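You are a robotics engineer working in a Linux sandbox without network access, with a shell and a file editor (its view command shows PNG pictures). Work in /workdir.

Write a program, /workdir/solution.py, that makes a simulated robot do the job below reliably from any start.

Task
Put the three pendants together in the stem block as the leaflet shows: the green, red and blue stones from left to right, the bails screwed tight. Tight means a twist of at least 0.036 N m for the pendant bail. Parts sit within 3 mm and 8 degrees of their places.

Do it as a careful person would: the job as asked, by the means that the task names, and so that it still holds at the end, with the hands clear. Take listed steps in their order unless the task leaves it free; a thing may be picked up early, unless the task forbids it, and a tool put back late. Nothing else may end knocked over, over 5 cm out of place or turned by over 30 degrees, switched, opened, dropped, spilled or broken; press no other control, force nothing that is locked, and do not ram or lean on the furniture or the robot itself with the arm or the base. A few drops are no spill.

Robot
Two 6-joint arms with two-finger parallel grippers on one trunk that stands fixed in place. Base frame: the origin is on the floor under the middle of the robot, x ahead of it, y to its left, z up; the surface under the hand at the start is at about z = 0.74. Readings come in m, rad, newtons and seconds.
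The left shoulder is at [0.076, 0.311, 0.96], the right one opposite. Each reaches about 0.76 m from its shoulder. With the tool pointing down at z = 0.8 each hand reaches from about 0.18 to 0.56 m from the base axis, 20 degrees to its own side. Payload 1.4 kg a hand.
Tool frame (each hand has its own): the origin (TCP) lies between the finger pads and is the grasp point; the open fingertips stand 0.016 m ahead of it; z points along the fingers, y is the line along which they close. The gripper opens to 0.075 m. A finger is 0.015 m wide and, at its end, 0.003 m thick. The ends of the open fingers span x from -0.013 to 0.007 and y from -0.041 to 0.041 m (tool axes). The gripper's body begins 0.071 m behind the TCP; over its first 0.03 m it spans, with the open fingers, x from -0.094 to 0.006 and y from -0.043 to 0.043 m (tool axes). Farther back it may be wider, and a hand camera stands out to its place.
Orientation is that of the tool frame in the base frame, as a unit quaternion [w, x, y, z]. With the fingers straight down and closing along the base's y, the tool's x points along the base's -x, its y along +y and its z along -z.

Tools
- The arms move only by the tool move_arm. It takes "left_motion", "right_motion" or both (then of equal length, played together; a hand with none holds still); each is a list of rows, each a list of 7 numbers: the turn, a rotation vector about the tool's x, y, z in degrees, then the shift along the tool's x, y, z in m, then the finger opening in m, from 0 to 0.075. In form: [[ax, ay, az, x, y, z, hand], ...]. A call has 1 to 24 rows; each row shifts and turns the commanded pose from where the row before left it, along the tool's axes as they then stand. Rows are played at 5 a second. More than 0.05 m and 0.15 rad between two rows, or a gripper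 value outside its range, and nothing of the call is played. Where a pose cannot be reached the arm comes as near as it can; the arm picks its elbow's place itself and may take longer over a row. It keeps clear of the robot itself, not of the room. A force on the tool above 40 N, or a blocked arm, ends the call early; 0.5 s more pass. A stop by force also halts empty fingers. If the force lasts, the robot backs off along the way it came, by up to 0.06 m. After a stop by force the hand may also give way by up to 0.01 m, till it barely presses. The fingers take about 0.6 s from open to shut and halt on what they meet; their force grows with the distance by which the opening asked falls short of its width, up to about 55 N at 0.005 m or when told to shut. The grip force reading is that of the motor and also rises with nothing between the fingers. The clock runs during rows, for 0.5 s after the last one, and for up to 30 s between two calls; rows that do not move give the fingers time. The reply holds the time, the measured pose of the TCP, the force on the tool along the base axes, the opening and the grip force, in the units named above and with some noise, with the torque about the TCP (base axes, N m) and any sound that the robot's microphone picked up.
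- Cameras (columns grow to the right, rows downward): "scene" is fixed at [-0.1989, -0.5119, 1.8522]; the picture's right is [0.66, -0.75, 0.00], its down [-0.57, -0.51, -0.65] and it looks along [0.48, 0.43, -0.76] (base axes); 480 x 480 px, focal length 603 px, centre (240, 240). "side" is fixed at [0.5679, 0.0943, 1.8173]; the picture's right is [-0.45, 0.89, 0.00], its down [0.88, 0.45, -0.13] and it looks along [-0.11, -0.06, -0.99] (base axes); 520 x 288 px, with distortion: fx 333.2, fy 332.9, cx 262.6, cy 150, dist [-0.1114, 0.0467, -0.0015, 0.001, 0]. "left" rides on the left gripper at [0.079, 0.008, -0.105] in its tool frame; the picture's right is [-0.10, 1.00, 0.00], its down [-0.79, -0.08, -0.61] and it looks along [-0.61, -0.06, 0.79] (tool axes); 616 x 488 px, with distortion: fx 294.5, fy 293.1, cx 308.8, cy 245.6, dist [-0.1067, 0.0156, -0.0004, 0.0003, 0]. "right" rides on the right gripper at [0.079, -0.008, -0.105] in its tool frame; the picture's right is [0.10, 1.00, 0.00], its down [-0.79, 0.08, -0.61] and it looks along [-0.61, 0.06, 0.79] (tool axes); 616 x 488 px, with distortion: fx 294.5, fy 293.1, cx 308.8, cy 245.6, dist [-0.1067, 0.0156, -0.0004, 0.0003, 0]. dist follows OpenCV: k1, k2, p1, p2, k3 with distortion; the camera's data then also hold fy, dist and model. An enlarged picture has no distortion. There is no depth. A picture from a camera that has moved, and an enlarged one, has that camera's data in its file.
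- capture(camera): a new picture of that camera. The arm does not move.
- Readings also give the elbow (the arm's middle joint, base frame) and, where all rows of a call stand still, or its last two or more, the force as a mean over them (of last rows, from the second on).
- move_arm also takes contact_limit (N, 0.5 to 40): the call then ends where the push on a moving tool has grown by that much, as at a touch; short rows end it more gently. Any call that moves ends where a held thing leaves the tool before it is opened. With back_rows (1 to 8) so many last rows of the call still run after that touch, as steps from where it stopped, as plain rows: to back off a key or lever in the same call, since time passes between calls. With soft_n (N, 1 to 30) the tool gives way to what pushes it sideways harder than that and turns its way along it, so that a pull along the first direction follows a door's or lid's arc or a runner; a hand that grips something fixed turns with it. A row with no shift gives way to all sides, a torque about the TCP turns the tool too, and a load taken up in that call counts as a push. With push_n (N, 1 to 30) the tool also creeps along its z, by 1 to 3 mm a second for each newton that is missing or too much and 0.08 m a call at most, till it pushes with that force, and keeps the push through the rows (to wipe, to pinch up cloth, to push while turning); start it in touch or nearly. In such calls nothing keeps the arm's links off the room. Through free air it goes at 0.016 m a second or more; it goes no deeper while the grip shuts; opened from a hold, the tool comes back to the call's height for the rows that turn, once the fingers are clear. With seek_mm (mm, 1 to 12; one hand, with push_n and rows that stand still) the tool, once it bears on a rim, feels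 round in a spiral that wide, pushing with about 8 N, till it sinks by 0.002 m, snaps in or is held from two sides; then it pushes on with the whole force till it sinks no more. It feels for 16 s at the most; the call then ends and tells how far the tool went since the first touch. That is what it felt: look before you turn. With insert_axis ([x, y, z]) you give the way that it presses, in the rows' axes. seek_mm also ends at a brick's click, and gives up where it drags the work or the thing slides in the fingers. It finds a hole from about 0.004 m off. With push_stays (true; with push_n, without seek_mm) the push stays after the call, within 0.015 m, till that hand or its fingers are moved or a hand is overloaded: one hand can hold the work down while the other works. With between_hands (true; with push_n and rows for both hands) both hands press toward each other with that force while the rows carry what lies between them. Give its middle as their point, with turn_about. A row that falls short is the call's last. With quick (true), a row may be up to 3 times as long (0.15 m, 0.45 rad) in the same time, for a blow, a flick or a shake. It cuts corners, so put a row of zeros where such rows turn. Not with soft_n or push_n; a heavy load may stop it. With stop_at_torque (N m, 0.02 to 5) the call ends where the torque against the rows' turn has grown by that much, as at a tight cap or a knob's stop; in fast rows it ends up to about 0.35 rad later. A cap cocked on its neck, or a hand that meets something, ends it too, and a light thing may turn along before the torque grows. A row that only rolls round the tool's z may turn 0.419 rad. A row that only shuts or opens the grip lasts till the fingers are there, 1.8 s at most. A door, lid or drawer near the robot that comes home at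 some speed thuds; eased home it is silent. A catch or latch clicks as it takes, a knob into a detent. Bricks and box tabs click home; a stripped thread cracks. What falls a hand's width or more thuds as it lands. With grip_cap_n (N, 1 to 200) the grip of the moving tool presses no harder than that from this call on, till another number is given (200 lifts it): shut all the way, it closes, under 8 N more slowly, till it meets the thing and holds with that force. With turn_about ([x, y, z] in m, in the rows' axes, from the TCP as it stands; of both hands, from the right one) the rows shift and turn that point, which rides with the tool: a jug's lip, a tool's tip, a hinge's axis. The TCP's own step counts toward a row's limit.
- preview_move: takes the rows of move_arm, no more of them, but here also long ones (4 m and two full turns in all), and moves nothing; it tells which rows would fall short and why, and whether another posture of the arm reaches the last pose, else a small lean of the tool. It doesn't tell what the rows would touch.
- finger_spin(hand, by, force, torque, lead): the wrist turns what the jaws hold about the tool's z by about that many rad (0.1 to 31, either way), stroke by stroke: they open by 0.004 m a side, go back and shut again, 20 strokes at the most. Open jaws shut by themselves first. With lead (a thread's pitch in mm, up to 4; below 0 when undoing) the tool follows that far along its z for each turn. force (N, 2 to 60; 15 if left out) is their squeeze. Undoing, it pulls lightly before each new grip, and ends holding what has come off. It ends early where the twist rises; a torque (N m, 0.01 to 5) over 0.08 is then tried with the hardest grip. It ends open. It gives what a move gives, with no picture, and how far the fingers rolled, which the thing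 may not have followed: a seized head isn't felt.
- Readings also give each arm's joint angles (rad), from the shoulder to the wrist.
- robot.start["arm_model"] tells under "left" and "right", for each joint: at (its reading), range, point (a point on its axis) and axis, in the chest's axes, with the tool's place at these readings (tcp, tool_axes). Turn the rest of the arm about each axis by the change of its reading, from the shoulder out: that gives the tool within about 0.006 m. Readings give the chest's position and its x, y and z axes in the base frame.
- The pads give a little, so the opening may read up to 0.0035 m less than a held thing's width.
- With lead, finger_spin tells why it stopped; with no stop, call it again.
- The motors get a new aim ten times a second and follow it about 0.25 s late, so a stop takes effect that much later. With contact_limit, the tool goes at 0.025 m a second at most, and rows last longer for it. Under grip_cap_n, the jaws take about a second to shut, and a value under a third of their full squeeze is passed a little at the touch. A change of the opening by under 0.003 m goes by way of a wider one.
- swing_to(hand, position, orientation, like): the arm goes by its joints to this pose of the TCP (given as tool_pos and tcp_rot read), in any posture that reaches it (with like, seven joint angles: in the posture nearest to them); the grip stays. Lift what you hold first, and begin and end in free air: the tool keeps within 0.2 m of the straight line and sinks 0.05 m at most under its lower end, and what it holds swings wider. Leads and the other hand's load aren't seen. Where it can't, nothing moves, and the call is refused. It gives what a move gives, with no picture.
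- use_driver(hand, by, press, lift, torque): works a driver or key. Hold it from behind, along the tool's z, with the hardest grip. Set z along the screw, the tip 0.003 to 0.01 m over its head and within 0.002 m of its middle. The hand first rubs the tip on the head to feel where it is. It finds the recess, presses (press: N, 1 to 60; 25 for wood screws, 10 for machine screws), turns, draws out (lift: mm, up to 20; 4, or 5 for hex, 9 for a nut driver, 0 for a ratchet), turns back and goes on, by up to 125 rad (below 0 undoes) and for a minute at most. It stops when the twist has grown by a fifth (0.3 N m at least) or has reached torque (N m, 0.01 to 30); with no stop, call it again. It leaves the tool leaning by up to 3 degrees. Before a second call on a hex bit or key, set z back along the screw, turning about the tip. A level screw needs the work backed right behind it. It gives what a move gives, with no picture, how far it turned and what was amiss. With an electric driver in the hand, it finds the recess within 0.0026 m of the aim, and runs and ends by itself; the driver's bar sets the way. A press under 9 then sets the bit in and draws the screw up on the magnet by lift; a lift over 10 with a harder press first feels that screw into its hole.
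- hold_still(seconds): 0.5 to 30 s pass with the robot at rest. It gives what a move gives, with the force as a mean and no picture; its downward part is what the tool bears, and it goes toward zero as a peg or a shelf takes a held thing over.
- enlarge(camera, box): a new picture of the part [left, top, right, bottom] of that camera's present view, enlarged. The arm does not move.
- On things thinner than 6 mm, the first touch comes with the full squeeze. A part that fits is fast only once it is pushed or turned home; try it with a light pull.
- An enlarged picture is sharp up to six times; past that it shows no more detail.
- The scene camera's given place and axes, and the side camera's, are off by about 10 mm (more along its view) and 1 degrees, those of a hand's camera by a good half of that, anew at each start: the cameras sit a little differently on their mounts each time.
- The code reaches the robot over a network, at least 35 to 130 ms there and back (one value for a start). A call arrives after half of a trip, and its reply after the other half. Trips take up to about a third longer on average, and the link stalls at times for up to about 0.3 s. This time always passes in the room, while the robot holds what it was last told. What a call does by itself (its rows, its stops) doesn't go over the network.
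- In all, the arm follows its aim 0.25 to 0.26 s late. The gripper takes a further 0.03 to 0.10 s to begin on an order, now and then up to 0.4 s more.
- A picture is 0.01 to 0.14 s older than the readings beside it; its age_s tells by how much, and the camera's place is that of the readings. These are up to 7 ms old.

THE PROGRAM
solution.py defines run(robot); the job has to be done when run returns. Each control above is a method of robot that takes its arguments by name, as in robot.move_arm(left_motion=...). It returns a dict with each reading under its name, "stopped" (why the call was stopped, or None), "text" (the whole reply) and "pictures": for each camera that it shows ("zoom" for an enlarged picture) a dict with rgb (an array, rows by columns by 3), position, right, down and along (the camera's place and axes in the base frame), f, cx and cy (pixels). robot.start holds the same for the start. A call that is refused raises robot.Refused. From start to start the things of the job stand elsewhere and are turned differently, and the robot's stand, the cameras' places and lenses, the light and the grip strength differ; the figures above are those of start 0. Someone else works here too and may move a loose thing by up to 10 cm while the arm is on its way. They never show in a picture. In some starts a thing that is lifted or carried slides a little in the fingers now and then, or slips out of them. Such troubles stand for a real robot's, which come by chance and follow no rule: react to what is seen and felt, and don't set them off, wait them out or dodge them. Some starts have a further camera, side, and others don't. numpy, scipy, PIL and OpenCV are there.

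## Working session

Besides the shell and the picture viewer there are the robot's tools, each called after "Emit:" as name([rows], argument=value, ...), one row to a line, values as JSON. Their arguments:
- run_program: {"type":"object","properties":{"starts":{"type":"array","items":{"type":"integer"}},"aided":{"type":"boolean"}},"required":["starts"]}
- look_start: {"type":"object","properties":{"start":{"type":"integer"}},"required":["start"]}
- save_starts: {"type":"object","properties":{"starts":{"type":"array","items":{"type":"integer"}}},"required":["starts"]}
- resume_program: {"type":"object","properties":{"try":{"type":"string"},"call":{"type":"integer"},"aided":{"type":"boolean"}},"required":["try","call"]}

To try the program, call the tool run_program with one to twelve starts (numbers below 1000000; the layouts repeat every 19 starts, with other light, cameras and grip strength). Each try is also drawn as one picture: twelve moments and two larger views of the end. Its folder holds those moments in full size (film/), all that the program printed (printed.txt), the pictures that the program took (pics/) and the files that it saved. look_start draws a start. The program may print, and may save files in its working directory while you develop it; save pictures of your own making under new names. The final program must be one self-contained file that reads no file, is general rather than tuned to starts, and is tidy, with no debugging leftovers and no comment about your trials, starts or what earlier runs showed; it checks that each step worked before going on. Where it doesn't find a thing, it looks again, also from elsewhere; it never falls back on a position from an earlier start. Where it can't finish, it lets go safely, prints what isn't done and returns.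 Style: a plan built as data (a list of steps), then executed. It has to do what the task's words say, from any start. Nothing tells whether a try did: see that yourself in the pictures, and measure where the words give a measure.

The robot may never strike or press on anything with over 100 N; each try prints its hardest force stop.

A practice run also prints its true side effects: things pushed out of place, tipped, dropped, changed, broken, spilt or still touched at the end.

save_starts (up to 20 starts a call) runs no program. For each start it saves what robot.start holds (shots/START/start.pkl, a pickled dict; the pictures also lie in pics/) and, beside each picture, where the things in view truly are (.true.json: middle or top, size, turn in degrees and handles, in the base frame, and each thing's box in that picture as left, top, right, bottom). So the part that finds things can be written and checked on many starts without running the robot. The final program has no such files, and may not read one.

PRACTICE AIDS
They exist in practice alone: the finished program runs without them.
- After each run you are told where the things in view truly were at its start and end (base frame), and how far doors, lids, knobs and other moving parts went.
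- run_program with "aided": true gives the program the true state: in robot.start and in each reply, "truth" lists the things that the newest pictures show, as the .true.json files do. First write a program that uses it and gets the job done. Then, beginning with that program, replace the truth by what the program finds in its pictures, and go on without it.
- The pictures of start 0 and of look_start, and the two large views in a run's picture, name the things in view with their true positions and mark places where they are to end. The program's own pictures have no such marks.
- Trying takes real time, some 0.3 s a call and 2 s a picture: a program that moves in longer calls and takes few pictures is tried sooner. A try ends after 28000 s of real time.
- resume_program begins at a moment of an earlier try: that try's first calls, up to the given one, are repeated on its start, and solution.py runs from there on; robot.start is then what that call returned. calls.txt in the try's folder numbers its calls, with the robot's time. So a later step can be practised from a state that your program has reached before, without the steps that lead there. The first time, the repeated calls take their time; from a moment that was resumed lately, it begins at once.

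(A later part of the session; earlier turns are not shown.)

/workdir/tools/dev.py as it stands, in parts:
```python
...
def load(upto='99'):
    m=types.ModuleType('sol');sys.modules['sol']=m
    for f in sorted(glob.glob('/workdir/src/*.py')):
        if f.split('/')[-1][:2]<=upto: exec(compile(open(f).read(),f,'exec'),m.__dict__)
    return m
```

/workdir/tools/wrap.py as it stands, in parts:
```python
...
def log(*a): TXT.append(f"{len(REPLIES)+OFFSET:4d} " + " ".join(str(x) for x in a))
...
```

```bash
cd /workdir && cat src/70_plan* src/90_run* tools/build.py
```

```text
# ---------------------------------------------------------------- choosing grasps and ways

HOVER = 40 * MM
BENCH = level_pose(.305, 0, TABLE, -90 * DEG)
NEAR_EDGE, LEAFLET_FOOT = .175, .665


@dataclass
class Grasp:
    arm: Arm
    axes: np.ndarray  # the tool's axes at the pick
    opening: float
    end: np.ndarray   # the tool's pose where it lets go


def pinching(place, axes):
    """The tool pose that has a place between its fingertips."""
    return pose(place - axes @ (PINCH - 4 * MM * axes[2, 0] * X), axes)


def strain(arm, tool):
    """How awkward a pose is for an arm; infinite if it cannot come down on it."""
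    joints = arm.joints_for(tool, .06)
    if joints is None or joints[2] < -1.05 or arm.joints_for(raised(tool, HOVER), .02) is None:
        return np.inf
    tilt = np.arccos(-tool[2, 2].clip(-1, 1))
    return (tilt / .45) ** 2 + (joints[4] / .7) ** 2 + (joints[5] / 1.4) ** 2 + 5 * max(0, -.65 - joints[2])


def crowding(clearance, arm, tool, opening):
    """How cramped the hand is at a pose; infinite if it touches something."""
    free = clearance(carry(raised(tool, 4 * MM), hand_points(arm.side, opening)))
    sight = np.linspace(PINCH, camera_mount(arm.side)[:3, 3], 40)
    return np.inf if free < 1 * MM else 2 * max(0, 4 - free / MM) + 2 * (clearance(carry(tool, sight)) < 0)


def headings_for(kind, frame):
    """The directions along which the fingers may lie on a part, each with a cost."""
    axis = frame[:3, 2]
    if kind in (STEM, BAIL) and abs(axis[2]) < .7:
        return [(np.arctan2(axis[1], axis[0]) + (flip + skew) * DEG, abs(skew) / 3) for flip in (0, 180) for skew in (0, -12, 12, -24, 24)]
    return [(yaw_of(frame) + turn * DEG, 0) for turn in range(0, 360, 90 if kind is STEM else 15)]


def best_grasp(scene, arms, name, kind, ending):
    """The cheapest grasp of a part, given the cost and pose of an ending for each way of holding it."""
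    frame, clearance = scene.frame(name), scene.room(name)
    place = carry(frame, kind.grip * Z)
    options = []
    for arm, (heading, cost), tilt in itertools.product(arms, headings_for(kind, frame), range(-35, 50, 5)):
        tool = pinching(place, hand_axes(heading, tilt * DEG))
        options.append((cost + strain(arm, tool), arm, tool))
    least, best = np.inf, None
    for cost, arm, tool in sorted(options, key=lambda option: option[0]):
        if cost >= least:
            break
        cramp, opening = min((crowding(clearance, arm, tool, kind.width + spare * MM) + extra, kind.width + spare * MM)
                             for spare, extra in ((14, 0), (9, 1), (6, 3)))
        if cost + cramp < least:
            last, end = ending(arm, inverse(tool) @ frame)
            if cost + cramp + last < least:
                least, best = cost + cramp + last, Grasp(arm, tool[:3, :3], opening, end)
    return best


def seating(scene, name, kind, seat):
    """An ending with the part on its seat. A bail has to be held along its axis, to be spun."""
    clearance = scene.room(name)

    def ending(arm, held):
        if held[2, 2] > -np.cos((4 if kind is BAIL else 47) * DEG) or abs(held[1, 2]) > .2:
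            return np.inf, None
        tools = [seat @ level_pose(0, 0, kind.let_go, turn * DEG) @ inverse(held) for turn in range(0, 360, 90 if kind is STEM else 15)]
        costs = [strain(arm, tool) for tool in tools]
        costs = [cost + (crowding(clearance, arm, raised(tool, 4 * MM), kind.width + 6 * MM) if cost < np.inf else 0)
                 for cost, tool in zip(costs, tools)]
        return min(costs), tools[np.argmin(costs)]
    return ending


def block_gaps(places, yaw, points):
    """How far the block stays from the nearest of some points, for each of its places."""
    offsets = (points[:, :2] - places[..., None, :2]) @ rot(yaw * Z)[:2, :2]
    return (np.abs(offsets) - BLOCK.solids[0].max(0)[:2]).max(-1).min(-1, initial=np.inf)


def drag_route(scene):
    """The block's poses on its cheapest way to the bench, round the boards and, if it can be, round the loose parts."""
    start = scene.frame("block")
    shifts = np.meshgrid(np.arange(-28, 10), np.arange(-20, 21), indexing="ij")
    places, yaws = start[:2, 3] + .012 * np.stack(shifts, -1), yaw_of(start) + np.arange(0, 360, 7.5) * DEG
    fixed = np.concatenate([carry(scene.frame(f"{side} board"), edge_points(box(220, 200, 0, 0)[::2], .015)) for side in SIDES]
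                           + [np.linspace((x, -.4, 0), (x, .4, 0), 60) for x in (NEAR_EDGE, LEAFLET_FOOT)])
    loose = np.concatenate([scene.points(name)[::20] for name in scene.shapes if name not in scene.slabs()])
    to_fixed, to_loose = (np.stack([block_gaps(places, yaw, points) for yaw in yaws], -1) for points in (fixed, loose))
    toll = 1 + 40 * np.clip(1 - to_fixed / .022, 0, None) ** 3 + 8 * np.clip(1.5 - to_loose / .02, 0, 1)
    astray = np.clip(np.abs(places - BENCH[:2, 3]) - (.022, .025), 0, None).sum(-1)[..., None] / .012
    askew = np.clip(np.abs(wrapped(yaws - yaw_of(BENCH))) / DEG - 8, 0, None) / 7.5
    moves = np.array([move for move in itertools.product((-1, 0, 1), repeat=3) if any(move)])
    toll[[0, -1]] = toll[:, [0, -1]] = np.inf
    cost, onward = 200 * (astray + askew) + 2 * toll, np.full(toll.shape, -1)
    for _, (number, move) in itertools.product(range(40), enumerate(moves)):
        through = np.roll(cost, -move, (0, 1, 2)) + norm(move) * toll
        onward[through < cost], cost = number, np.minimum(cost, through)
    route = [(28, 20, 0)]
    while onward[route[-1]] >= 0:
        route.append(tuple((route[-1] + moves[onward[route[-1]]]) % toll.shape))
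    return [level_pose(*places[i, j], TABLE, yaws[k]) for i, j, k in route]


def block_grasp(scene, arms, route):
    """The arm and the tool's pose on the block that take it farthest along a route, and how far."""
    clearance = scene.room("block")
    best = -np.inf, None
    for arm, along, flip, tilt in itertools.product(arms, range(-90, 91, 30), (0, np.pi), (0, 15, 30)):
        hold = pinching(np.array([along, 0, 9]) * MM, hand_axes(flip, tilt * DEG))
        costs = []
        for frame in route:
            cost = strain(arm, frame @ hold)
            if cost == np.inf or crowding(clearance, arm, frame @ hold, 56 * MM if costs else 70 * MM) == np.inf:
                break
            costs.append(cost)
        merit = len(costs) - np.mean(costs) - abs(along) / 25 if len(costs) > 1 else -np.inf
        if merit > best[0]:
            best = merit, (arm, hold, len(costs))
    if best[1] is None:
        raise Trouble("no hand can get hold of the block")
    return best[1]


# ---------------------------------------------------------------- the plan

def three(name, kind, home=None):
    return [Part(f"{place} {name}", kind, slot, home=home) for slot, place in enumerate(("left", "middle", "right"))]


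PARTS = [*three("stem", STEM, ("left board", 65, 34)),
         *three("lower dome", LOWER_DOME, ("left board", 0, 25.6)),
         *[Part(f"{colour} stone", STONE, slot, colour) for slot, colour in enumerate(("green", "red", "blue"))],
         *three("upper dome", UPPER_DOME, ("right board", 40.5, 27)),
         *three("bail", BAIL)]

PLAN = [("look round", Job.survey),
        ("find the parts", Job.take_stock, PARTS),
        ("bring the block near", Job.bring_block),
        *[(f"fit the {part.name}", Job.mount, part) for part in PARTS],
        ("take the hands away", Job.rest)]


def run(robot):
    job = Job(robot)
    for number, (_, step, *arguments) in enumerate(PLAN):
        try:
            step(job, *arguments)
        except (Trouble, robot.Refused) as trouble:
            print(f"Stopped, since {trouble}. Not done: " + "; ".join(title for title, *_ in PLAN[number:]))
            return
import glob,sys
a=dict(x.split('=',1) for x in sys.argv[1:] if '=' in x)
s=''.join(open(f).read() for f in sorted(glob.glob('/workdir/src/*.py')))
if 'final' not in sys.argv:
    s+=f"\n\nRESUME = {a.get('resume')!r}\nSTEPS = {a.get('steps')}\n"+open('/workdir/tools/wrap.py').read()
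    if 'extra' in a: s+=open(a['extra']).read()
compile(s,'solution.py','exec');open('/workdir/solution.py','w').write(s);print(len(s.split('\n')),'lines')
```

```bash
cd /workdir && cat src/80_job*; cat tools/wrap.py
```

```text
# ---------------------------------------------------------------- the steps of the job

@dataclass(frozen=True)
class Part:
    name: str
    kind: Kind
    slot: int             # which socket it belongs to
    label: str = "metal"  # its colour
    home: tuple = None    # the board on which it is laid out, and its row and height there in mm


# Places to look at, for the left arm: x, y, distance, and the hand's tilt, lean and roll.
LOOKOUTS = [(.53, .28, .32, 25, 0, 0), (.53, .27, .2, 10, 25, 70), (.44, .25, .12, 0, 0, 0), (.53, .27, .2, 30, -25, -70),
            (.64, .3, .25, 35, 0, 0), (.6, .04, .25, 40, 0, 0), (.48, .02, .3, 30, 0, 0), (.46, .05, .18, 20, -20, 60),
            (.44, .06, .17, 20, 15, -60), (.34, .05, .24, 12, 0, 0)]


IN_HAND, AT_REST = spread((2.5, .3, 2.5), (1.5, 7, 1.5)), spread((2, 2, .5), (1, 1, 3))
TRIES = np.array([(0, 0), (0, 0), (1, 0), (-1, 0), (0, 1), (0, -1), (2, 0), (-2, 0)]) * MM


def lookout(side, x, y, distance, tilt, lean, roll):
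    sign = SIDES[side]
    place = np.array([x, sign * y, TABLE + .01])
    axes = hand_axes(bearing(side, place), tilt * DEG, sign * lean * DEG, sign * roll * DEG)
    return pose(place - distance * axes[:, 2], axes)


def vantage(arm, place, height, lean=0, roll=0):
    """A pose from which a hand looks at a place."""
    for tilt in range(15, 55, 5):
        axes = hand_axes(bearing(arm.side, place), tilt * DEG, lean * DEG, roll * DEG)
        tool = pose(place + axes[:, 2] * (TABLE + height - place[2]) / axes[2, 2], axes)
        if arm.joints_for(tool, .05) is not None:
            break
    return tool


class Job:
    def __init__(self, robot):
        self.robot, self.scene = robot, Scene()
        self.arms = [Arm(robot, self.scene, side) for side in SIDES]
        self.mounted = []

    def use(self, arm):
        """Get the other arm out of the way."""
        for other in self.arms:
            if other is not arm:
                other.park()
        return arm

    def arm_for(self, place):
        return self.use(max(self.arms, key=lambda arm: SIDES[arm.side] * place[1] - .08 * arm.parked))

    def observe(self, arm, name, *landmarks, margin=.025):
        """Look at a thing and what is round it; tells whether it is there."""
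        scene = self.scene
        view = arm.look(np.concatenate([scene.points(thing) for thing in (name, *landmarks)]), margin)
        merit = scene.see(view, name, IN_HAND if scene.parents[name] == arm.tool else AT_REST)
        for other in (*landmarks, *scene.slabs()):
            if other != name:
                scene.see(view, other)
        return merit > 0

    # ---- finding things

    def survey(self):
        """Find the boards and the block, and learn the arms' errors from seeing them from many sides."""
        scene, fingers, self.views = self.scene, [], []
        for arm in self.arms:
            arm.park()
        for arm in self.arms:
            self.use(arm).swing(pose((.26, .3 * SIDES[arm.side], .84), hand_axes(0, -20 * DEG)))
            fingers.append(arm.look(carry(arm.frame(), box(10, 90, -25, 16)), .015))
            if not scene.see_fingers(fingers[-1]):
                raise Trouble(f"the {arm.side} camera does not show the fingers")
            for aim in LOOKOUTS:
                arm.swing(lookout(arm.side, *aim))
                self.views.append(arm.look())
        for side, sign in SIDES.items():
            own = [view for view in self.views if view.side == side]
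            frame, _ = scene.find_slab(own[:1], WOOD_TINT, 220, 200, GRID[..., 1] * sign > .08)
            scene.add(f"{side} board", BOARDS[side], frame, spread((25, 25, 0), (0, 0, 8)))
            if sum([scene.see(view, f"{side} board") for view in own]) < 3:
                raise Trouble(f"the {side} board is not to be seen")
        scene.add("block", BLOCK, scene.find_slab(self.views, GREY_TINT, 220, 58)[0], np.zeros(6))
        scene.doubt_arms()
        for name in scene.slabs():
            scene.hang(name, None, spread((25, 25, 0), (0, 0, 8)))
        for view in fingers:
            scene.see_fingers(view)
        for view in self.views:
            for name in sorted(scene.slabs(), key=lambda name: name != f"{view.side} board"):
                scene.see(view, name)
        if sum(scene.plate_vote(view) for view in self.views) < 0:
            scene.values["block"] = scene.values["block"] @ level_pose(0, 0, 0, np.pi)

    def take_stock(self, parts):
        for part in parts:
            if part.home:
                board, row, height = part.home
                frame = level_pose(SLOTS[part.slot] * MM, row * MM, height * MM)
                self.scene.add(part.name, part.kind.shape, frame, spread((.8, .8, .3), 1.5), board)
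        self.find([part for part in parts if not part.home], self.views)

    def sweep(self):
        for arm in self.arms:
            for aim in LOOKOUTS:
                self.use(arm).travel(lookout(arm.side, *aim))
                yield arm.look()

    def find(self, parts, views=()):
        """Find loose parts in the given views, and else in new ones from all round."""
        missing, tried = list(parts), []
        for part in parts:
            self.scene.shapes.pop(part.name, None)
        for view in itertools.chain(views, self.sweep()):
            for label, place, area in self.scene.blobs(view):
                alike = [part for part in missing if part.label == label and part.kind.area[0] < area / MM ** 2 < part.kind.area[1]]
                if alike and all(norm(place - other) > .015 for other in tried) and (label != "metal" or place[0] < LEAFLET_FOOT):
                    if self.identify(alike[0], place):
                        missing.remove(alike[0])
                    else:
                        tried.append(place)
            if not missing:
                return
        raise Trouble("not found: " + ", ".join(part.name for part in missing))

    def identify(self, part, place):
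        """Look closely at a place from two sides, and enter the part in the scene if it lies there."""
        scene, arm, views = self.scene, self.arm_for(place), []
        first = 1 if arm.reading.joints[5] > 0 else -1
        for sign in (first, -first):
            arm.travel(vantage(arm, place, .105, 10 * sign, 55 * sign))
            views.append(arm.look(place[None], .05))
            for name in scene.slabs():
                scene.see(views[-1], name)
        for order in (views, views[::-1]):
            spots = [spot for label, spot, area in scene.blobs(order[0]) if label == part.label and area > part.kind.area[0] * MM ** 2]
            for spot in sorted(spots, key=lambda spot: norm(spot - place))[:1]:
                if scene.discover(order, part.name, part.kind, scene.resting_poses(order[0], part.kind, spot)):
                    return True
        return False

    # ---- the block

    def bring_block(self):
        """Slide the block to where both hands can work over it, with its plate towards the robot."""
        scene = self.scene
        for _ in range(8):
            route = drag_route(scene)
            if len(route) < 3:
                return
            arm, hold, count = block_grasp(scene, self.arms, route)
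            self.use(arm).opening = 70 * MM
            arm.travel(raised(route[0] @ hold, HOVER))
            for height in (.02, 0):
                if not self.observe(arm, "block", margin=0):
                    raise Trouble("the block is not where it was")
                arm.glide(raised(scene.frame("block") @ hold, height))
            arm.grip(0)
            scene.hang("block", arm.tool, spread(1, .5))
            hold = inverse(scene.values["block"])
            for frame in route[1:count]:
                arm.play([arm.joints_near(frame @ hold) + np.clip(.8 * arm.reading.lead, -.08, .08)], pace=.012, rest=0)
            here = scene.frame("block")
            scene.hang("block", None, spread((6, 6, 0), (0, 0, 4)), level_pose(*here[:2, 3], TABLE, yaw_of(here)))
            arm.play([arm.reading.joints])
            arm.grip(70 * MM)
            arm.glide(raised(arm.frame(), .09), pace=.02)
            self.observe(arm, "block")
        raise Trouble("the block does not get to its place")

    # ---- the parts

    def seat(self, part):
        """Where a part belongs, as things stand."""
        if part.kind is STEM:
            return self.scene.frame("block") @ level_pose(SLOTS[part.slot] * MM, 0, STEM.seat)
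        return self.scene.frame(self.stack(part)[0]) @ level_pose(0, 0, part.kind.seat - STEM.seat)

    def stack(self, part):
        return [other.name for other in self.mounted if other.slot == part.slot and other != part]

    def landmarks(self, part):
        """What shows best where a part's pin is."""
        below = [other for other in self.mounted if other.slot == part.slot and other != part and other.kind is not STONE]
        return [other.name for other in below[-1:]]

    def pick(self, part, grasp):
        scene, arm, kind = self.scene, self.use(grasp.arm), part.kind

        def goal(height):
            return raised(pinching(carry(scene.frame(part.name), kind.grip * Z), grasp.axes), height)

        def check():
            if not self.observe(arm, part.name):
                raise Trouble(f"the {part.name} is not where it was")
        arm.opening = grasp.opening
        arm.travel(goal(HOVER))
        check()
        arm.glide(goal(.014))
        check()
        arm.approach(goal(0), tolerance=1.1 * MM)
        check()
        before = inverse(arm.frame()) @ scene.frame(part.name)
        arm.grip(0, kind.squeeze)
        if kind is STEM:
            face = max((*before[:3, :2].T, *-before[:3, :2].T), key=lambda normal: normal[1])
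            before = nudged(before, np.r_[0, 0, 0, np.cross(face, Y)])
        before[1, 3] -= carry(before, kind.grip * Z)[1]
        scene.put(part.name, before, spread((.7, .4, .5), (1, 1.5, 1)), arm.tool)
        arm.glide(raised(arm.frame(), HOVER))
        self.check_held(arm, part)

    def check_held(self, arm, part, *others):
        if not -4 * MM < arm.reading.opening - part.kind.width < 2.5 * MM or not self.observe(arm, part.name, *others):
            raise Trouble(f"the {part.name} is not in the fingers")

    def insert(self, part, grasp):
        scene, arm, kind = self.scene, grasp.arm, part.kind
        entry = (BLOCK_TOP if kind is STEM else PIN_TIP) - kind.seat - kind.mouth

        def goal(height, aside=(0, 0)):
            seat, held = self.seat(part), scene.values[part.name]
            yaw = yaw_of(inverse(seat) @ grasp.end @ held)
            yaw -= wrapped(yaw, np.pi / 2) * (kind is STEM)
            tool = seat @ level_pose(0, 0, entry + height, yaw) @ inverse(held)
            return pose(aside[0] * np.cross(tool[:3, 1], Z) + aside[1] * tool[:3, 1]) @ tool, carry(held, kind.mouth * Z)

        def check():
            self.check_held(arm, part, *self.landmarks(part))
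        arm.travel(goal(.028)[0])
        check()
        for aside in TRIES:
            arm.glide(goal(.012)[0])
            check()
            arm.approach(*goal(.003, aside), tolerance=.7 * MM)
            check()
            if norm(arm.miss(*goal(.003, aside))[:2]) > .8 * MM:
                arm.approach(*goal(.003, aside), tolerance=.7 * MM)
            arm.sink(-arm.miss(*goal(kind.let_go - entry))[2])
            check()
            if arm.miss(*goal(0))[2] > (entry - kind.let_go) / 2:
                return
            arm.glide(raised(arm.frame(), arm.miss(*goal(.006))[2]))
        raise Trouble(f"the {part.name} does not go in")

    def mount(self, part):
        scene, kind = self.scene, part.kind
        grasp = best_grasp(scene, self.arms, part.name, kind, seating(scene, part.name, kind, self.seat(part)))
        if grasp is None:
            raise Trouble(f"no hand can take the {part.name}")
        arm = grasp.arm
        self.pick(part, grasp)
        self.insert(part, grasp)
        if kind is BAIL:
            self.screw(arm, part)
        seat, here = self.seat(part), scene.frame(part.name)
        arm.grip(kind.width + 8 * MM)
        scene.hang(part.name, "block" if kind is STEM else self.stack(part)[0], spread((.3, .3, .25), (.3, .3, 2.5)),
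                   seat @ level_pose(0, 0, 0, yaw_of(inverse(seat) @ here)))
        arm.glide(raised(arm.frame(), HOVER))
        if not self.observe(arm, part.name, *self.landmarks(part)):
            raise Trouble(f"the {part.name} is not in its place")
        self.mounted.append(part)

    def screw(self, arm, part):
        arm.note(self.robot.finger_spin(hand=arm.side, by=20, force=10, torque=.05, lead=1))

    def rest(self):
        for arm in self.arms:
            arm.park()


# ======== development wrapper
import pickle, traceback, sys
np.set_printoptions(precision=1, suppress=True, linewidth=220)
TXT, REPLIES, HOOK = [], [], {}
def log(*a): TXT.append(f"{len(REPLIES)+OFFSET:4d} " + " ".join(str(x) for x in a))
def mm(v): return (np.asarray(v) * 1e3).round(1)
class Recorder:
    def __init__(s, robot): s._r = robot; s.start = robot.start; s.Refused = robot.Refused
    def __getattr__(s, n):
        def call(**k):
            try: r = getattr(s._r, n)(**k)
            except s.Refused as e: log("REFUSED", n, e); raise
            q = dict(r); q["pictures"] = {c: {a: b for a, b in p.items() if a != "rgb"} for c, p in r.get("pictures", {}).items()}
            REPLIES.append((n, k, q))
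            t = r.get("text", "")
            if n not in ("move_arm", "enlarge", "swing_to") or r.get("stopped") or "sound" in t.lower():
                log("!!", n, r.get("stopped"), " | ".join(l for l in t.split("\n") if not l.startswith(("left_", "right_", "chest"))))
            return r
        return call
def patch(cls, name, after=None, before=None):
    f = getattr(cls, name)
    def g(*a, **k):
        if before: before(*a, **k)
        r = f(*a, **k)
        if after: after(r, *a, **k)
        return r
    setattr(cls, name, g)
def tiltof(T): return round(np.arccos(np.clip(T[2, 2], -1, 1)) / DEG, 1)
_match = Scene.match
def match(s, view, name):
    exp = s.expect(name, s.camera(view))[0]; f = _match(s, view, name)
    if sys._getframe(2).f_code.co_name == "enter" and sys._getframe(3).f_code.co_name == "merit": return f
    if f is not None and sys._getframe(1).f_code.co_name == "see":
        R = s.frame(s.camera(view))[:3, :3]; g = gap(f.frame, exp)
        log(f"    fit {name}: sup {f.support:.2f} sur {f.surprise:.1f} d", mm(R @ g[:3]), (R @ g[3:] / DEG).round(1), "" if f.merit >= .5 else "REJ")
        if "fit" in HOOK: HOOK["fit"](s, view, name, exp, f)
    elif f is None and name not in s.slabs() and sys._getframe(1).f_code.co_name == "see": log(f"    fit {name}: none")
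    return f
Scene.match = match
def _glide(r, s, *goals, **k):
    goal = goals[-1]; focus = sys._getframe(2).f_locals.get("focus", PINCH)
    log(f"  glide {s.side[0]} miss", mm(s.miss(goal, focus)), (gap(goal, s.frame())[3:] / DEG).round(1), "z", mm(carry(s.frame(), focus)[2] - TABLE), "lead", mm(s.reading.lead).round().astype(int), "F", REPLIES[-1][2].get(s.side + "_force"))
patch(Arm, "glide", _glide)
def _play(r, s, *a, **k):
    f = sys._getframe(2)
    if f.f_code.co_name == "sink": log("  sink", mm(f.f_locals["drop"]), "went", -mm(s.miss(f.f_locals["start"])), "F", REPLIES[-1][2].get(s.side + "_force"))
patch(Arm, "play", _play)
def _held(r, s, arm, part, *others):
    f = sys._getframe(3)
    if f.f_code.co_name == "insert": log("   mouth off", -mm(arm.miss(*f.f_locals["goal"](0))), (gap(f.f_locals["goal"](0)[0], arm.frame())[3:] / DEG).round(1))
patch(Job, "check_held", _held)
patch(Arm, "travel", lambda r, s, goal, **k: log(f"  travel {s.side[0]}", mm(goal[:3, 3]), "tilt", round(180 - tiltof(goal)), "miss", mm(s.miss(goal)), "w", mm(s.reading.opening)))
patch(Arm, "grip", lambda r, s, *a, **k: log(f"  grip {s.side[0]}", a, "->", mm(s.reading.opening), REPLIES[-1][2].get(s.side + "_grip_force")))
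def _put(r, s, name, v, dev, parent=None):
    if isinstance(name, str) and isinstance(parent, tuple): log(f"   = {name} before", mm(v[:3, 3]), "axis", (np.arcsin(v[:2, 2]) / DEG).round(1), "yaw", round(yaw_of(v) / DEG, 1))
patch(Belief, "put", _put)
def _obs(r, s, arm, *names, **k):
    for n in names[:1]:
        if n in s.scene.shapes:
            v = s.scene.values[n]; log(f"   = {n} in {s.scene.parents[n]}", mm(v[:3, 3]), "axis", (np.arcsin(v[:2, 2]) / DEG).round(1), "yaw", round(yaw_of(v) / DEG, 1))
patch(Job, "observe", _obs)
patch(Job, "identify", lambda r, s, part, place: log("identify", part.name, mm(place), r, *((mm(s.scene.frame(part.name)[:3, 3]), tiltof(s.scene.frame(part.name))) if r else ())))
_init = Trouble.__init__
def tinit(s, *a): log("TROUBLE", *a); _init(s, *a)
Trouble.__init__ = tinit
class Saver(pickle.Pickler):
    def persistent_id(s, o):
        if isinstance(o, Recorder): return ("robot",)
        if isinstance(o, View): return ("view",)
        if isinstance(o, Part): return ("part", o.name)
        if isinstance(o, type) and globals().get(o.__name__) is o: return ("class", o.__name__)
        if isinstance(o, Shape): return ("shape", [k for k, v in SHAPES.items() if v is o][0])
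SHAPES = dict(BOARDS, block=BLOCK, **{p.name: p.kind.shape for p in PARTS})
def load_state(path, robot):
    class Loader(pickle.Unpickler):
        def persistent_load(s, i):
            return robot if i[0] == "robot" else None if i[0] == "view" else globals()[i[1]] if i[0] == "class" else SHAPES[i[1]] if i[0] == "shape" else [p for p in PARTS if p.name == i[1]][0]
    return Loader(open(path, "rb")).load()
_run, OFFSET = run, 0
def run(robot):
    global OFFSET, Job
    rec = Recorder(robot); first = 0
    if RESUME:
        OFFSET, first, start, job = load_state(RESUME, rec); rec.start = start
        J = Job; Job = lambda robot: job
    def wrapped_step(k, title, step):
        def f(job, *a):
            global Job
            if RESUME: Job = J
            log("STEP", k, title, "t", next((r[2]["t"] for r in REPLIES[::-1] if "t" in r[2]), 0))
            start = dict(rec.start, pictures={c: dict(p, rgb=np.zeros((*p["rgb"].shape[:2], 0))) for c, p in rec.start["pictures"].items()})
            if "fit" not in HOOK: Saver(open(f"state{k:02d}.pkl", "wb")).dump((len(REPLIES) + OFFSET, k, start, job))
            return step(job, *a)
        return f
    PLAN[:] = [(t, wrapped_step(k, t, f), *a) for k, (t, f, *a) in enumerate(PLAN) if k >= first and (STEPS is None or k in STEPS)]
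    t0 = time.process_time()
    try: _run(rec)
    except Exception: log(traceback.format_exc()); print(traceback.format_exc()[-600:])
    finally:
        log("END cpu", round(time.process_time() - t0))
        if "fit" not in HOOK:
            open("log.txt", "w").write("\n".join(TXT) + "\n"); pickle.dump((robot.start, REPLIES), open("log.pkl", "wb"))
            for l in [l for l in TXT if "TROUBLE" in l][:6]: print(l[:110])
```

```bash
cd /workdir && ls runs | tail -20 && grep -n "STEP\|TROUBLE" runs/018_start13/log.txt && cat tools/lg && tail -60 runs/018_start13/log.txt | cut -c1-150 | grep -v "fit block\|fit left board\|fit right board"
```

```text
012_start13
012_start2
012_start4
012_start5
012_start6
012_start8
013_start1
013_start9
014_start1
014_start2
015_start1
015_start2
016_start1
017_start1
017_start2
017_start9
018_start13
018_start3
018_start7
flex
1:   0 STEP 0 look round t 0
74:  49 STEP 1 find the parts t 39.3
125:  78 STEP 2 bring the block near t 120.6
143:  98 STEP 3 fit the left stem t 153.4
299: 185 STEP 6 fit the left lower dome t 297.8
387: 230 STEP 9 fit the green stone t 386.8
511: 276 STEP 12 fit the left upper dome t 467.0
981: 404 STEP 15 fit the left bail t 696.5
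1532: 553 TROUBLE the left bail does not go in
#!/bin/bash
# lg RUN from to [grep -v pattern]
awk -v a=$2 -v b=$3 '$1+0>=a && $1+0<=b' /workdir/runs/$1/log.txt | grep -Ev "${4:-board:}" | sed -E 's/ lead \[[^]]*\]//; s/ +/ /g; s/\[ /[/g; s/ \]/]/g' | cut -c1-${W:-130}
 539     fit left lower dome: sup 0.74 sur 3.4 d [ 3.3 -6.   0.3] [-0.1  0.6  0.1] 
 539     fit green stone: sup 0.71 sur 2.9 d [ 1.6 -0.1  1. ] [-0.  -0.2 -0.7] 
 539     fit green stone: none
 539     fit left upper dome: sup 0.33 sur 0.6 d [0.  0.1 0. ] [-0.   0.   0.1] REJ
 539     fit left upper dome: sup 0.66 sur 3.2 d [ 0.9 -5.6  0.6] [0.8 0.6 0.2] 
 539    = left bail in ('right', 'tool') [-3.9 -0.2  3.4] axis [-18.4  -1.8] yaw -80.2
 539    = left stem in block [-68.8  -5.   33.6] axis [-0.4  3.3] yaw -86.0
 539    = left lower dome in left stem [-0.4  0.2  6.7] axis [ 0.9 -0.2] yaw 74.8
 539    = green stone in left stem [2.8 7.4 9.8] axis [-2.6 -1.3] yaw 130.4
 539    = left upper dome in left stem [-0.3  0.2 13.6] axis [ 0.9 -0.6] yaw 146.4
 539    mouth off [-4.6 -5.5  7.4] [0.7 0.  0.2]
 540   glide r miss [-3.3 -1.3 -2.3] [-0.   0.5  0. ] z 64.2 lead [-10  89  51 -61  16  -3] F [-0.6, 1.5, 18.4]
 541   glide r miss [-2.  -0.5 -2.2] [-0.6  0.   0.2] z 64.2 lead [ -7  99  37 -49  10  -4] F [-0.3, 1.3, 17.8]
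 542   glide r miss [-2.5 -2.1 -2. ] [-0.7  0.5  0.2] z 64.0 lead [ -8 101  37 -42  12  -2] F [1.5, 1.5, 18.8]
 543   glide r miss [ 0.4 -0.2 -2. ] [-0.2  0.   0.3] z 63.9 lead [ -9 102  36 -51  11   2] F [-3.2, -3.7, 17.9]
 544   glide r miss [-1.  -2.  -2.3] [-0.3  0.2  0.2] z 64.2 lead [ -9  99  47 -54  12   3] F [-1.2, -0.3, 19.3]
 545     fit left bail: sup 0.75 sur 0.9 d [-0.3 -0.   0.3] [-0.2 -0.   0. ] 
 545     fit left bail: sup 0.80 sur 0.8 d [-1.3  0.   1. ] [-0.5 -0.4  0.2] 
 545     fit left stem: sup 0.65 sur 1.4 d [ 0.2 -0.9 -0.3] [-0.2  0.   0. ] 
 545     fit left stem: none
 545     fit left lower dome: sup 0.34 sur 0.7 d [ 0.5 -0.   0.2] [ 0.  -0.  -0.1] REJ
 545     fit left lower dome: sup 0.72 sur 3.1 d [3.1 2.  0.7] [0.5 2.2 0. ] 
 545     fit green stone: sup 0.76 sur 0.6 d [-0.3  0.  -0.1] [ 0.2  0.2 -0.1] 
 545     fit green stone: none
 545     fit left upper dome: sup 0.29 sur 0.6 d [-0.   0.  -0.1] [ 0.  -0.  -0.1] REJ
 545     fit left upper dome: sup 0.67 sur 3.5 d [4.  1.9 0.5] [ 0.5  2.5 -0.5] 
 545    = left bail in ('right', 'tool') [-3.6 -0.2  3. ] axis [-18.4  -1.6] yaw -80.2
 545    = left stem in block [-68.7  -5.   33.6] axis [-0.5  3.3] yaw -85.9
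 545    = left lower dome in left stem [-0.5  0.2  6.7] axis [ 0.9 -0.1] yaw 74.8
 545    = green stone in left stem [2.9 7.3 9.8] axis [-2.7 -0.9] yaw 130.3
 545    = left upper dome in left stem [-0.3  0.2 13.6] axis [ 0.9 -0.5] yaw 146.4
 545    mouth off [-1.4  1.7  5.2] [-1.2  1.3  1.2]
 546   glide r miss [-2.3 -3.5 -2.1] [-0.5  0.7  0.2] z 64.1 lead [-10  98  53 -48  12   6] F [0.9, 2.1, 19.3]
 547   glide r miss [-2.  -2.6 -2. ] [-0.8  0.3 -0.1] z 63.9 lead [ -8 104  44 -37   8  -1] F [-2.1, -1.4, 19.0]
 548   glide r miss [-1.1 -2.4 -2.1] [-0.4  0.5 -0.1] z 64.1 lead [-10 104  48 -40  11   2] F [-1.9, -1.9, 18.9]
 549   glide r miss [-1.6 -2.2 -2.1] [-0.7  0.2  0.2] z 64.0 lead [ -8 106  47 -36   8   4] F [-2.7, -2.5, 18.7]
 550   glide r miss [ 0.1 -1.4 -1.9] [-0.5  0.5 -0.3] z 63.8 lead [-11 114  36 -28  10   0] F [-3.3, -2.4, 19.1]
 551   sink 5.6 went [ 1.   0.6 -0.1] F [-2.7, -1.2, 21.7]
 552     fit left bail: sup 0.73 sur 1.0 d [-0.2 -0.   0.1] [-0.  -0.1  0. ] 
 552     fit left bail: sup 0.84 sur 0.4 d [ 0.8  0.  -0.4] [ 0.1  0.2 -0.1] 
 552     fit left stem: sup 0.79 sur 2.0 d [ 0.8 -0.7 -0.1] [ 0.  -0.2 -1.7] 
 552     fit left stem: none
 552     fit left lower dome: sup 0.31 sur 0.5 d [-0.3 -0.  -0.1] [-0.  0.  0.] REJ
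 552     fit left lower dome: sup 0.74 sur 2.8 d [2.4 2.1 0.3] [0.6 2.3 0.5] 
 552     fit green stone: sup 0.64 sur 1.4 d [-0.4  0.2  0.4] [ 0.8  0.2 -0.6] 
 552     fit green stone: none
 552     fit left upper dome: sup 0.32 sur 0.2 d [-0.1  0.   0. ] [-0.  0. -0.] REJ
 552     fit left upper dome: sup 0.70 sur 2.5 d [2.6 2.  0.3] [0.9 1.6 0.4] 
 552    = left bail in ('right', 'tool') [-4.3 -0.1  3.6] axis [-18.5  -1.7] yaw -80.1
 552    = left stem in block [-68.8  -4.9  33.5] axis [-0.4  3.2] yaw -87.2
 552    = left lower dome in left stem [-3.  -1.4  7. ] axis [-1.3  0.8] yaw 76.2
 552    = green stone in left stem [ 3.2  7.2 10.3] axis [-2.8 -0.2] yaw 130.7
 552    = left upper dome in left stem [-0.3  0.2 13.6] axis [ 0.8 -0.6] yaw 147.3
 552    mouth off [-1.4  1.6  3.7] [-3.2  1.7 -0.3]
 553   glide r miss [-2.9 -0.7 -2.6] [-0.4 -0.1  0.3] z 70.1 lead [ -4 -12   2   3   2  -4] F [1.6, 3.3, 0.8]
 553 TROUBLE the left bail does not go in
 553 END cpu 57
```

```bash
cd /workdir && tools/lg 018_start13 404 480 "fit |=|glide" | head -60; ls runs/018_start13 | head -30
```

```text
 406 travel r [449.4 -20.5 798.2] tilt 0 miss [2.3 -0.5 -1.3] w 26.2
 413 grip r (0, 20) -> 12.0 18.0
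 417 travel r [340.1 -69.6 912.] tilt 0 miss [1.9 -0.8 2.4] w 12.0
 419 travel l [332.4 -17.6 926.7] tilt 61 miss [-2.5 -15.9 10.8] w 74.7
 420 travel r [340.1 -69.6 912.] tilt 0 miss [3.3 13.6 -0.6] w 12.0
 421 SHOW left bail 0
 422 travel r [338.9 -76.1 910.8] tilt 45 miss [1.9 0.3 0.6] w 12.0
 423 SHOW left bail 45
 425 travel l [250. 420. 950.] tilt 0 miss [5. 0.7 1.3] w 74.5
 426 travel r [309.1 101.6 845.] tilt 2 miss [2.3 1. 1.5] w 12.0
 427 mouth off [-1.5 -0.6 26.3] [-0.3 0.2 0.1]
 429 mouth off [1.5 0.5 14.8] [-0.4 0.3 0.1]
 435 mouth off [-1.1 -1.1 -0.8] [0.6 -0.1 0.5]
 441 sink 3.0 went [0.2 0.2 -1.6] F [-0.3, 3.3, 0.1]
 442 sink 6.0 went [0.3 0.3 -2.1] F [1.2, 4.1, 2.2]
 443 mouth off [-0.9 0.2 -2.8] [-0.2 -0. 0.6]
 446 mouth off [0.9 -2.2 8.] [-1.4 -1.3 0.]
 452 mouth off [-1.7 -0.8 4.4] [1.3 -0.6 0.1]
 458 sink 5.6 went [1.1 -0.1 -0.7] F [2.4, 3.5, 6.9]
 459 mouth off [-0.8 -1.8 1.7] [-1.1 -4.3 0.4]
 462 mouth off [4.5 0. 7.6] [-1.2 0.3 0.2]
 465 mouth off [-0. 0.3 3.] [0.2 0.2 -0.4]
 471 sink 4.8 went [3.3 -0.7 -0.6] F [4.1, 4.7, 7.8]
 472 mouth off [6.4 0.5 2.1] [-0.2 -1.4 -0.1]
 475 mouth off [-3.9 0.9 6.4] [-2.3 0.6 -0.1]
calls.txt
cmds.pkl
film
film.png
log.pkl
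log.txt
pics
printed.txt
show_green_stone_0.pkl
show_green_stone_45.pkl
show_left_bail_0.pkl
show_left_bail_45.pkl
show_left_lower_dome_0.pkl
show_left_lower_dome_45.pkl
show_left_stem_0.pkl
show_left_stem_45.pkl
show_left_upper_dome_0.pkl
show_left_upper_dome_45.pkl
solution.py
state00.pkl
state01.pkl
state02.pkl
state03.pkl
state06.pkl
state09.pkl
state12.pkl
state15.pkl
```

```bash
cd /workdir && cp solution.py old/solution_018.py && cat > solution.py <<'EOF'
import numpy as np
def run(robot):
    def show(r):
        print(" | ".join(l for l in r["text"].split("\n") if not l.startswith(("left_", "chest", "right_elbow", "right_tcp"))))
    def truth():
        c = robot.enlarge(camera="right", box=[150,150,450,400])
        for t in c["truth"]:
            if t["name"] and abs(np.array(t.get("middle", t.get("top", [0,0,0])))[1]-0.1)<.03 and np.array(t.get("middle", [1,0,0]))[0]<.34: print("   ", {k:v for k,v in t.items() if k not in ("box","size")})
    truth()
    for i in range(5):
        r = robot.finger_spin(hand="right", by=6.28, force=10, torque=.05, lead=1)
        show(r); truth()
EOF
python - <<'EOF'
import json,glob
f=glob.glob('/workdir/shots/13/pics/*right*.true.json')[0]
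d=json.load(open(f)); print(type(d)); print(json.dumps(d)[:900])
EOF
```

```text
<class 'dict'>
{"time_s": 0.0, "things": [{"name": "stem block", "centre": [0.352, 0.121, 0.75], "size": [0.22, 0.055, 0.02], "yaw": -47.0, "tilt": 0, "foot_top_z": [0.74, 0.76], "box": [592, 222, 636, 272]}, {"name": "pendant stem", "centre": [0.606, 0.459, 0.774], "size": [0.012, 0.012, 0.05], "yaw": -91.0, "tilt": 0, "foot_top_z": [0.749, 0.799]}, {"name": "pierced dome", "centre": [0.541, 0.461, 0.765], "size": [0.04, 0.04, 0.009], "yaw": -91.0, "tilt": 180, "foot_top_z": [0.761, 0.77]}, {"name": "green stone bead", "centre": [0.414, 0.316, 0.746], "size": [0.013, 0.013, 0.013], "yaw": -35.0, "tilt": 0, "foot_top_z": [0.74, 0.753]}, {"name": "pierced dome", "centre": [0.584, -0.127, 0.767], "size": [0.04, 0.04, 0.009], "yaw": -98.0, "tilt": 0, "foot_top_z": [0.762, 0.771]}, {"name": "pendant stem", "centre": [0.604, 0.389, 0.774], "size": [0.012, 0.012, 0.05], "yaw": -91.0, "tilt": 0, "foot_top_z":
```

```bash
cd /workdir && cat > solution.py <<'EOF'
import numpy as np
def run(robot):
    def show(r):
        print(" | ".join(l for l in r["text"].split("\n") if not l.startswith(("left_", "chest", "right_elbow", "right_tcp"))))
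    def truth():
        c = robot.enlarge(camera="right", box=[200,150,420,330])
        T = c["truth"]; T = T["things"] if isinstance(T, dict) else T
        for t in T:
            p = t.get("centre", [1,1,1])
            if abs(p[1]-0.1)<.03 and p[0]<.34: print("   ", t["name"], p, t["yaw"], t["tilt"])
    truth()
    for i in range(5):
        r = robot.finger_spin(hand="right", by=6.28, force=10, torque=.05, lead=1)
        show(r); truth()
EOF
```

```text
(no output)
```

Emit:
resume_program(try="018_start13", call=443, aided=true)

```text
start 13: the program ran to its end; ended at 894 s after 11 calls; force stops 0; side effects: dome low is still touched; dome top is still touched; picture: runs/019_start13/film.png
truly, at the start (base frame, m): stem block middle [0.352, 0.121, 0.75], turned -47.0 degrees; pendant stem middle [0.606, 0.459, 0.774], turned -91.0 degrees; pierced dome middle [0.541, 0.461, 0.765], turned -91.0 degrees; green stone bead middle [0.414, 0.316, 0.746], turned -35.0 degrees; pierced dome middle [0.584, -0.127, 0.767], turned -98.0 degrees; pendant stem middle [0.604, 0.389, 0.774], turned -91.0 degrees; pierced dome middle [0.539, 0.391, 0.765], turned -91.0 degrees; red stone bead middle [0.607, 0.038, 0.746], turned -177.0 degrees; pierced dome middle [0.574, -0.196, 0.767], turned -98.0 degrees; pendant stem middle [0.603, 0.319, 0.774], turned -91.0 degrees; pierced dome middle [0.538, 0.321, 0.765], turned -91.0 degrees; pierced dome middle [0.564, -0.265, 0.767], turned -98.0 degrees; pendant bail middle [0.502, 0.012, 0.752], turned 117.0 degrees; pendant bail middle [0.453, -0.021, 0.752], turned -4.0 degrees; pendant bail middle [0.523, -0.218, 0.761], turned 69.0 degrees; stone board middle [0.539, 0.391, 0.752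], turned -91.0 degrees
truly, at the end (base frame, m): stem block middle [0.322, 0.034, 0.75], turned -82.0 degrees; pendant stem middle [0.313, 0.104, 0.774], turned -173.0 degrees; pierced dome middle [0.313, 0.104, 0.779], turned -107.0 degrees; green stone bead middle [0.313, 0.104, 0.783], turned -108.0 degrees; pierced dome middle [0.314, 0.104, 0.788], turned -25.0 degrees; pendant stem middle [0.604, 0.389, 0.774], turned -91.0 degrees; pierced dome middle [0.539, 0.391, 0.765], turned -91.0 degrees; red stone bead middle [0.607, 0.038, 0.746], turned -177.0 degrees; pierced dome middle [0.574, -0.196, 0.767], turned -98.0 degrees; pendant stem middle [0.603, 0.319, 0.774], turned -91.0 degrees; pierced dome middle [0.538, 0.321, 0.765], turned -91.0 degrees; pierced dome middle [0.564, -0.265, 0.767], turned -98.0 degrees; pendant bail middle [0.502, 0.012, 0.752], turned 117.0 degrees; pendant bail middle [0.313, 0.104, 0.808], turned -113.0 degrees; pendant bail middle [0.523, -0.218, 0.761], turned 69.0 degrees; stone board middle [0.539, 0.391, 0.752], turned -91.0 degrees
, 0.774] -172.0 1
    pierced dome [0.312, 0.103, 0.78] -103.0 179
    green stone bead [0.312, 0.103, 0.784] -105.0 1
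    pierced dome [0.312, 0.103, 0.789] -22.0 1
    pendant bail [0.313, 0.103, 0.808] -118.0 1
t: 817.4 | right_tool_pos: [0.3162, 0.1025, 0.8106] | right_force: [2.6, 3.7, 1.7] | right_torque: [-0.05, -0.06, 0.02] | right_gripper_width: 0.012 | right_grip_force: 10.9 | right_joint angles: [0.909, 0.88, 0.0, 1.248, 1.051, 1.532, 2.053] | fingers rolled: 0.052 | strokes: 3 | stopped: the arm has no room for the strokes
    pendant stem [0.313, 0.103, 0.774] -172.0 2
    pierced dome [0.313, 0.103, 0.779] -107.0 179
    green stone bead [0.313, 0.103, 0.783] -109.0 1
    pierced dome [0.313, 0.103, 0.788] -27.0 1
    pendant bail [0.314, 0.104, 0.808] -117.0 2
t: 839.7 | right_tool_pos: [0.3167, 0.1033, 0.8106] | right_force: [3.2, 3.9, 0.7] | right_torque: [-0.06, -0.01, 0.01] | right_gripper_width: 0.0118 | right_grip_force: 12.1 | right_joint angles: [0.904, 0.887, 0.0, 1.236, 1.058, 1.52, 2.049] | fingers rolled: 0.052 | strokes: 3 | stopped: the arm has no room for the strokes
    pendant stem [0.313, 0.104, 0.774] -170.0 3
    pierced dome [0.313, 0.104, 0.78] -111.0 177
    green stone bead [0.314, 0.105, 0.784] -111.0 3
    pierced dome [0.313, 0.105, 0.789] -33.0 3
    pendant bail [0.314, 0.105, 0.808] -114.0 3
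t: 868.5 | right_tool_pos: [0.3189, 0.0997, 0.8024] | right_force: [0.8, 0.7, 0.5] | right_torque: [0.01, -0.1, 0.0] | right_gripper_width: 0.0307 | right_grip_force: 7.1 | right_joint angles: [0.895, 0.894, 0.0, 1.26, 1.03, 1.517, 2.053] | fingers rolled: 0.052 | strokes: 3 | stopped: the arm has no room for the strokes
    pendant stem [0.316, 0.106, 0.775] -173.0 12
    pierced dome [0.317, 0.107, 0.781] -103.0 150
    green stone bead [0.318, 0.107, 0.785] -103.0 12
    pierced dome [0.318, 0.107, 0.79] -35.0 32
    pendant bail [0.322, 0.11, 0.808] -115.0 13
t: 894.1 | right_tool_pos: [0.3165, 0.1019, 0.797] | right_force: [3.1, 4.1, -0.8] | right_torque: [0.02, -0.01, 0.03] | right_gripper_width: 0.0398 | right_grip_force: 8.5 | right_joint angles: [0.895, 0.948, 0.0, 1.183, 1.068, 1.515, 1.887] | fingers rolled: 0.052 | strokes: 3 | stopped: the arm has no room for the strokes
    pendant stem [0.313, 0.104, 0.774] -173.0 0
    pierced dome [0.313, 0.104, 0.779] -107.0 180
    green stone bead [0.313, 0.104, 0.783] -108.0 2
    pierced dome [0.314, 0.104, 0.788] -25.0 0
    pendant bail [0.313, 0.104, 0.808] -113.0 0
```

```bash
cd /workdir && head -12 runs/019_start13/printed.txt | cut -c1-400; tail -13 runs/019_start13/calls.txt | cut -c1-200; python - <<'EOF'
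import pickle
s,R=pickle.load(open('/workdir/runs/018_start13/log.pkl','rb'))
for i in (439,440,441,442):
    n,k,r=R[i]; print(n, r.get('t'), r.get('right_joint angles'), r.get('right_tool_pos'))
EOF
```

```text
    pendant stem [0.313, 0.103, 0.774] -172.0 1
    pierced dome [0.312, 0.102, 0.779] -103.0 179
    green stone bead [0.312, 0.103, 0.783] -104.0 2
    pierced dome [0.313, 0.102, 0.788] -22.0 1
    pendant bail [0.313, 0.102, 0.808] -107.0 1
t: 795.3 | right_tool_pos: [0.3145, 0.1013, 0.8108] | right_force: [2.0, 1.5, 1.2] | right_torque: [-0.03, 0.04, -0.03] | right_gripper_width: 0.0122 | right_grip_force: 8.3 | right_joint angles: [0.915, 0.88, 0.0, 1.244, 1.061, 1.545, 2.049] | fingers rolled: 0.175 | strokes: 3 | stopped: the arm has no room for the strokes
    pendant stem [0.312, 0.103, 0.774] -172.0 1
    pierced dome [0.312, 0.103, 0.78] -103.0 179
    green stone bead [0.312, 0.103, 0.784] -105.0 1
    pierced dome [0.312, 0.103, 0.789] -22.0 1
    pendant bail [0.313, 0.103, 0.808] -118.0 1
t: 817.4 | right_tool_pos: [0.3162, 0.1025, 0.8106] | right_force: [2.6, 3.7, 1.7] | right_torque: [-0.05, -0.06, 0.02] | right_gripper_width: 0.012 | right_grip_force: 10.9 | right_joint angles: [0.909, 0.88, 0.0, 1.248, 1.051, 1.532, 2.053] | fingers rolled: 0.052 | strokes: 3 | stopped: the arm has no room for the strokes
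442 772.0 s move_arm
443 772.1 s enlarge
444 772.2 s enlarge
445 795.3 s finger_spin
446 795.4 s enlarge
447 817.4 s finger_spin
448 817.5 s enlarge
449 839.7 s finger_spin
450 839.8 s enlarge
451 868.5 s finger_spin
452 868.6 s enlarge
453 894.1 s finger_spin
454 894.2 s enlarge
move_arm 770.0 [0.92, 1.091, 0.0, 0.827, 1.257, 1.534, 0.995] [0.3125, 0.1023, 0.8167]
move_arm 771.0 [0.92, 1.091, 0.0, 0.833, 1.25, 1.532, 0.995] [0.3127, 0.1025, 0.8151]
move_arm 772.0 [0.92, 1.091, 0.0, 0.834, 1.246, 1.532, 0.995] [0.3128, 0.1026, 0.8146]
enlarge None None None
```

```bash
cd /workdir && cat > solution.py <<'EOF'
import numpy as np
def run(robot):
    def show(r):
        print(r.get("t"), r["right_tool_pos"], "F", r["right_force"], "T", r["right_torque"], "w", r["right_gripper_width"], r["right_grip_force"], "q6", r["right_joint angles"][6], r["stopped"], [l for l in r["text"].split("\n") if not l.startswith(("left_", "chest", "right_", "t:", "stopped"))])
    def truth():
        c = robot.enlarge(camera="right", box=[200,150,420,330])
        T = c["truth"]; T = T["things"] if isinstance(T, dict) else T
        print("      ", [(t["centre"], t["yaw"], t["tilt"]) for t in T if abs(t["centre"][1]-0.1)<.03 and t["centre"][0]<.34 and "pendant" in t["name"]])
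    truth()
    r = robot.move_arm(right_motion=[[0,0,10,0,0,0,0]]*3+[[0,0,0,0,0,0,0]]); show(r); truth()
    r = robot.move_arm(right_motion=[[0,0,0,0,0,0,.022]]*2); show(r); truth()
    r = robot.move_arm(right_motion=[[0,0,-15,0,0,0,.022]]*8+[[0,0,0,0,0,0,.022]]); show(r); truth()
    r = robot.move_arm(right_motion=[[0,0,0,0,0,0,0]]*2); show(r); truth()
    for i in range(3):
        r = robot.move_arm(right_motion=[[0,0,10,0,0,0,0]]*2+[[0,0,0,0,0,0,0]]); show(r); truth()
    for i in range(3):
        r = robot.finger_spin(hand="right", by=3, force=10, torque=.05, lead=1)
        show(r); truth()
EOF
```

```text
(no output)
```

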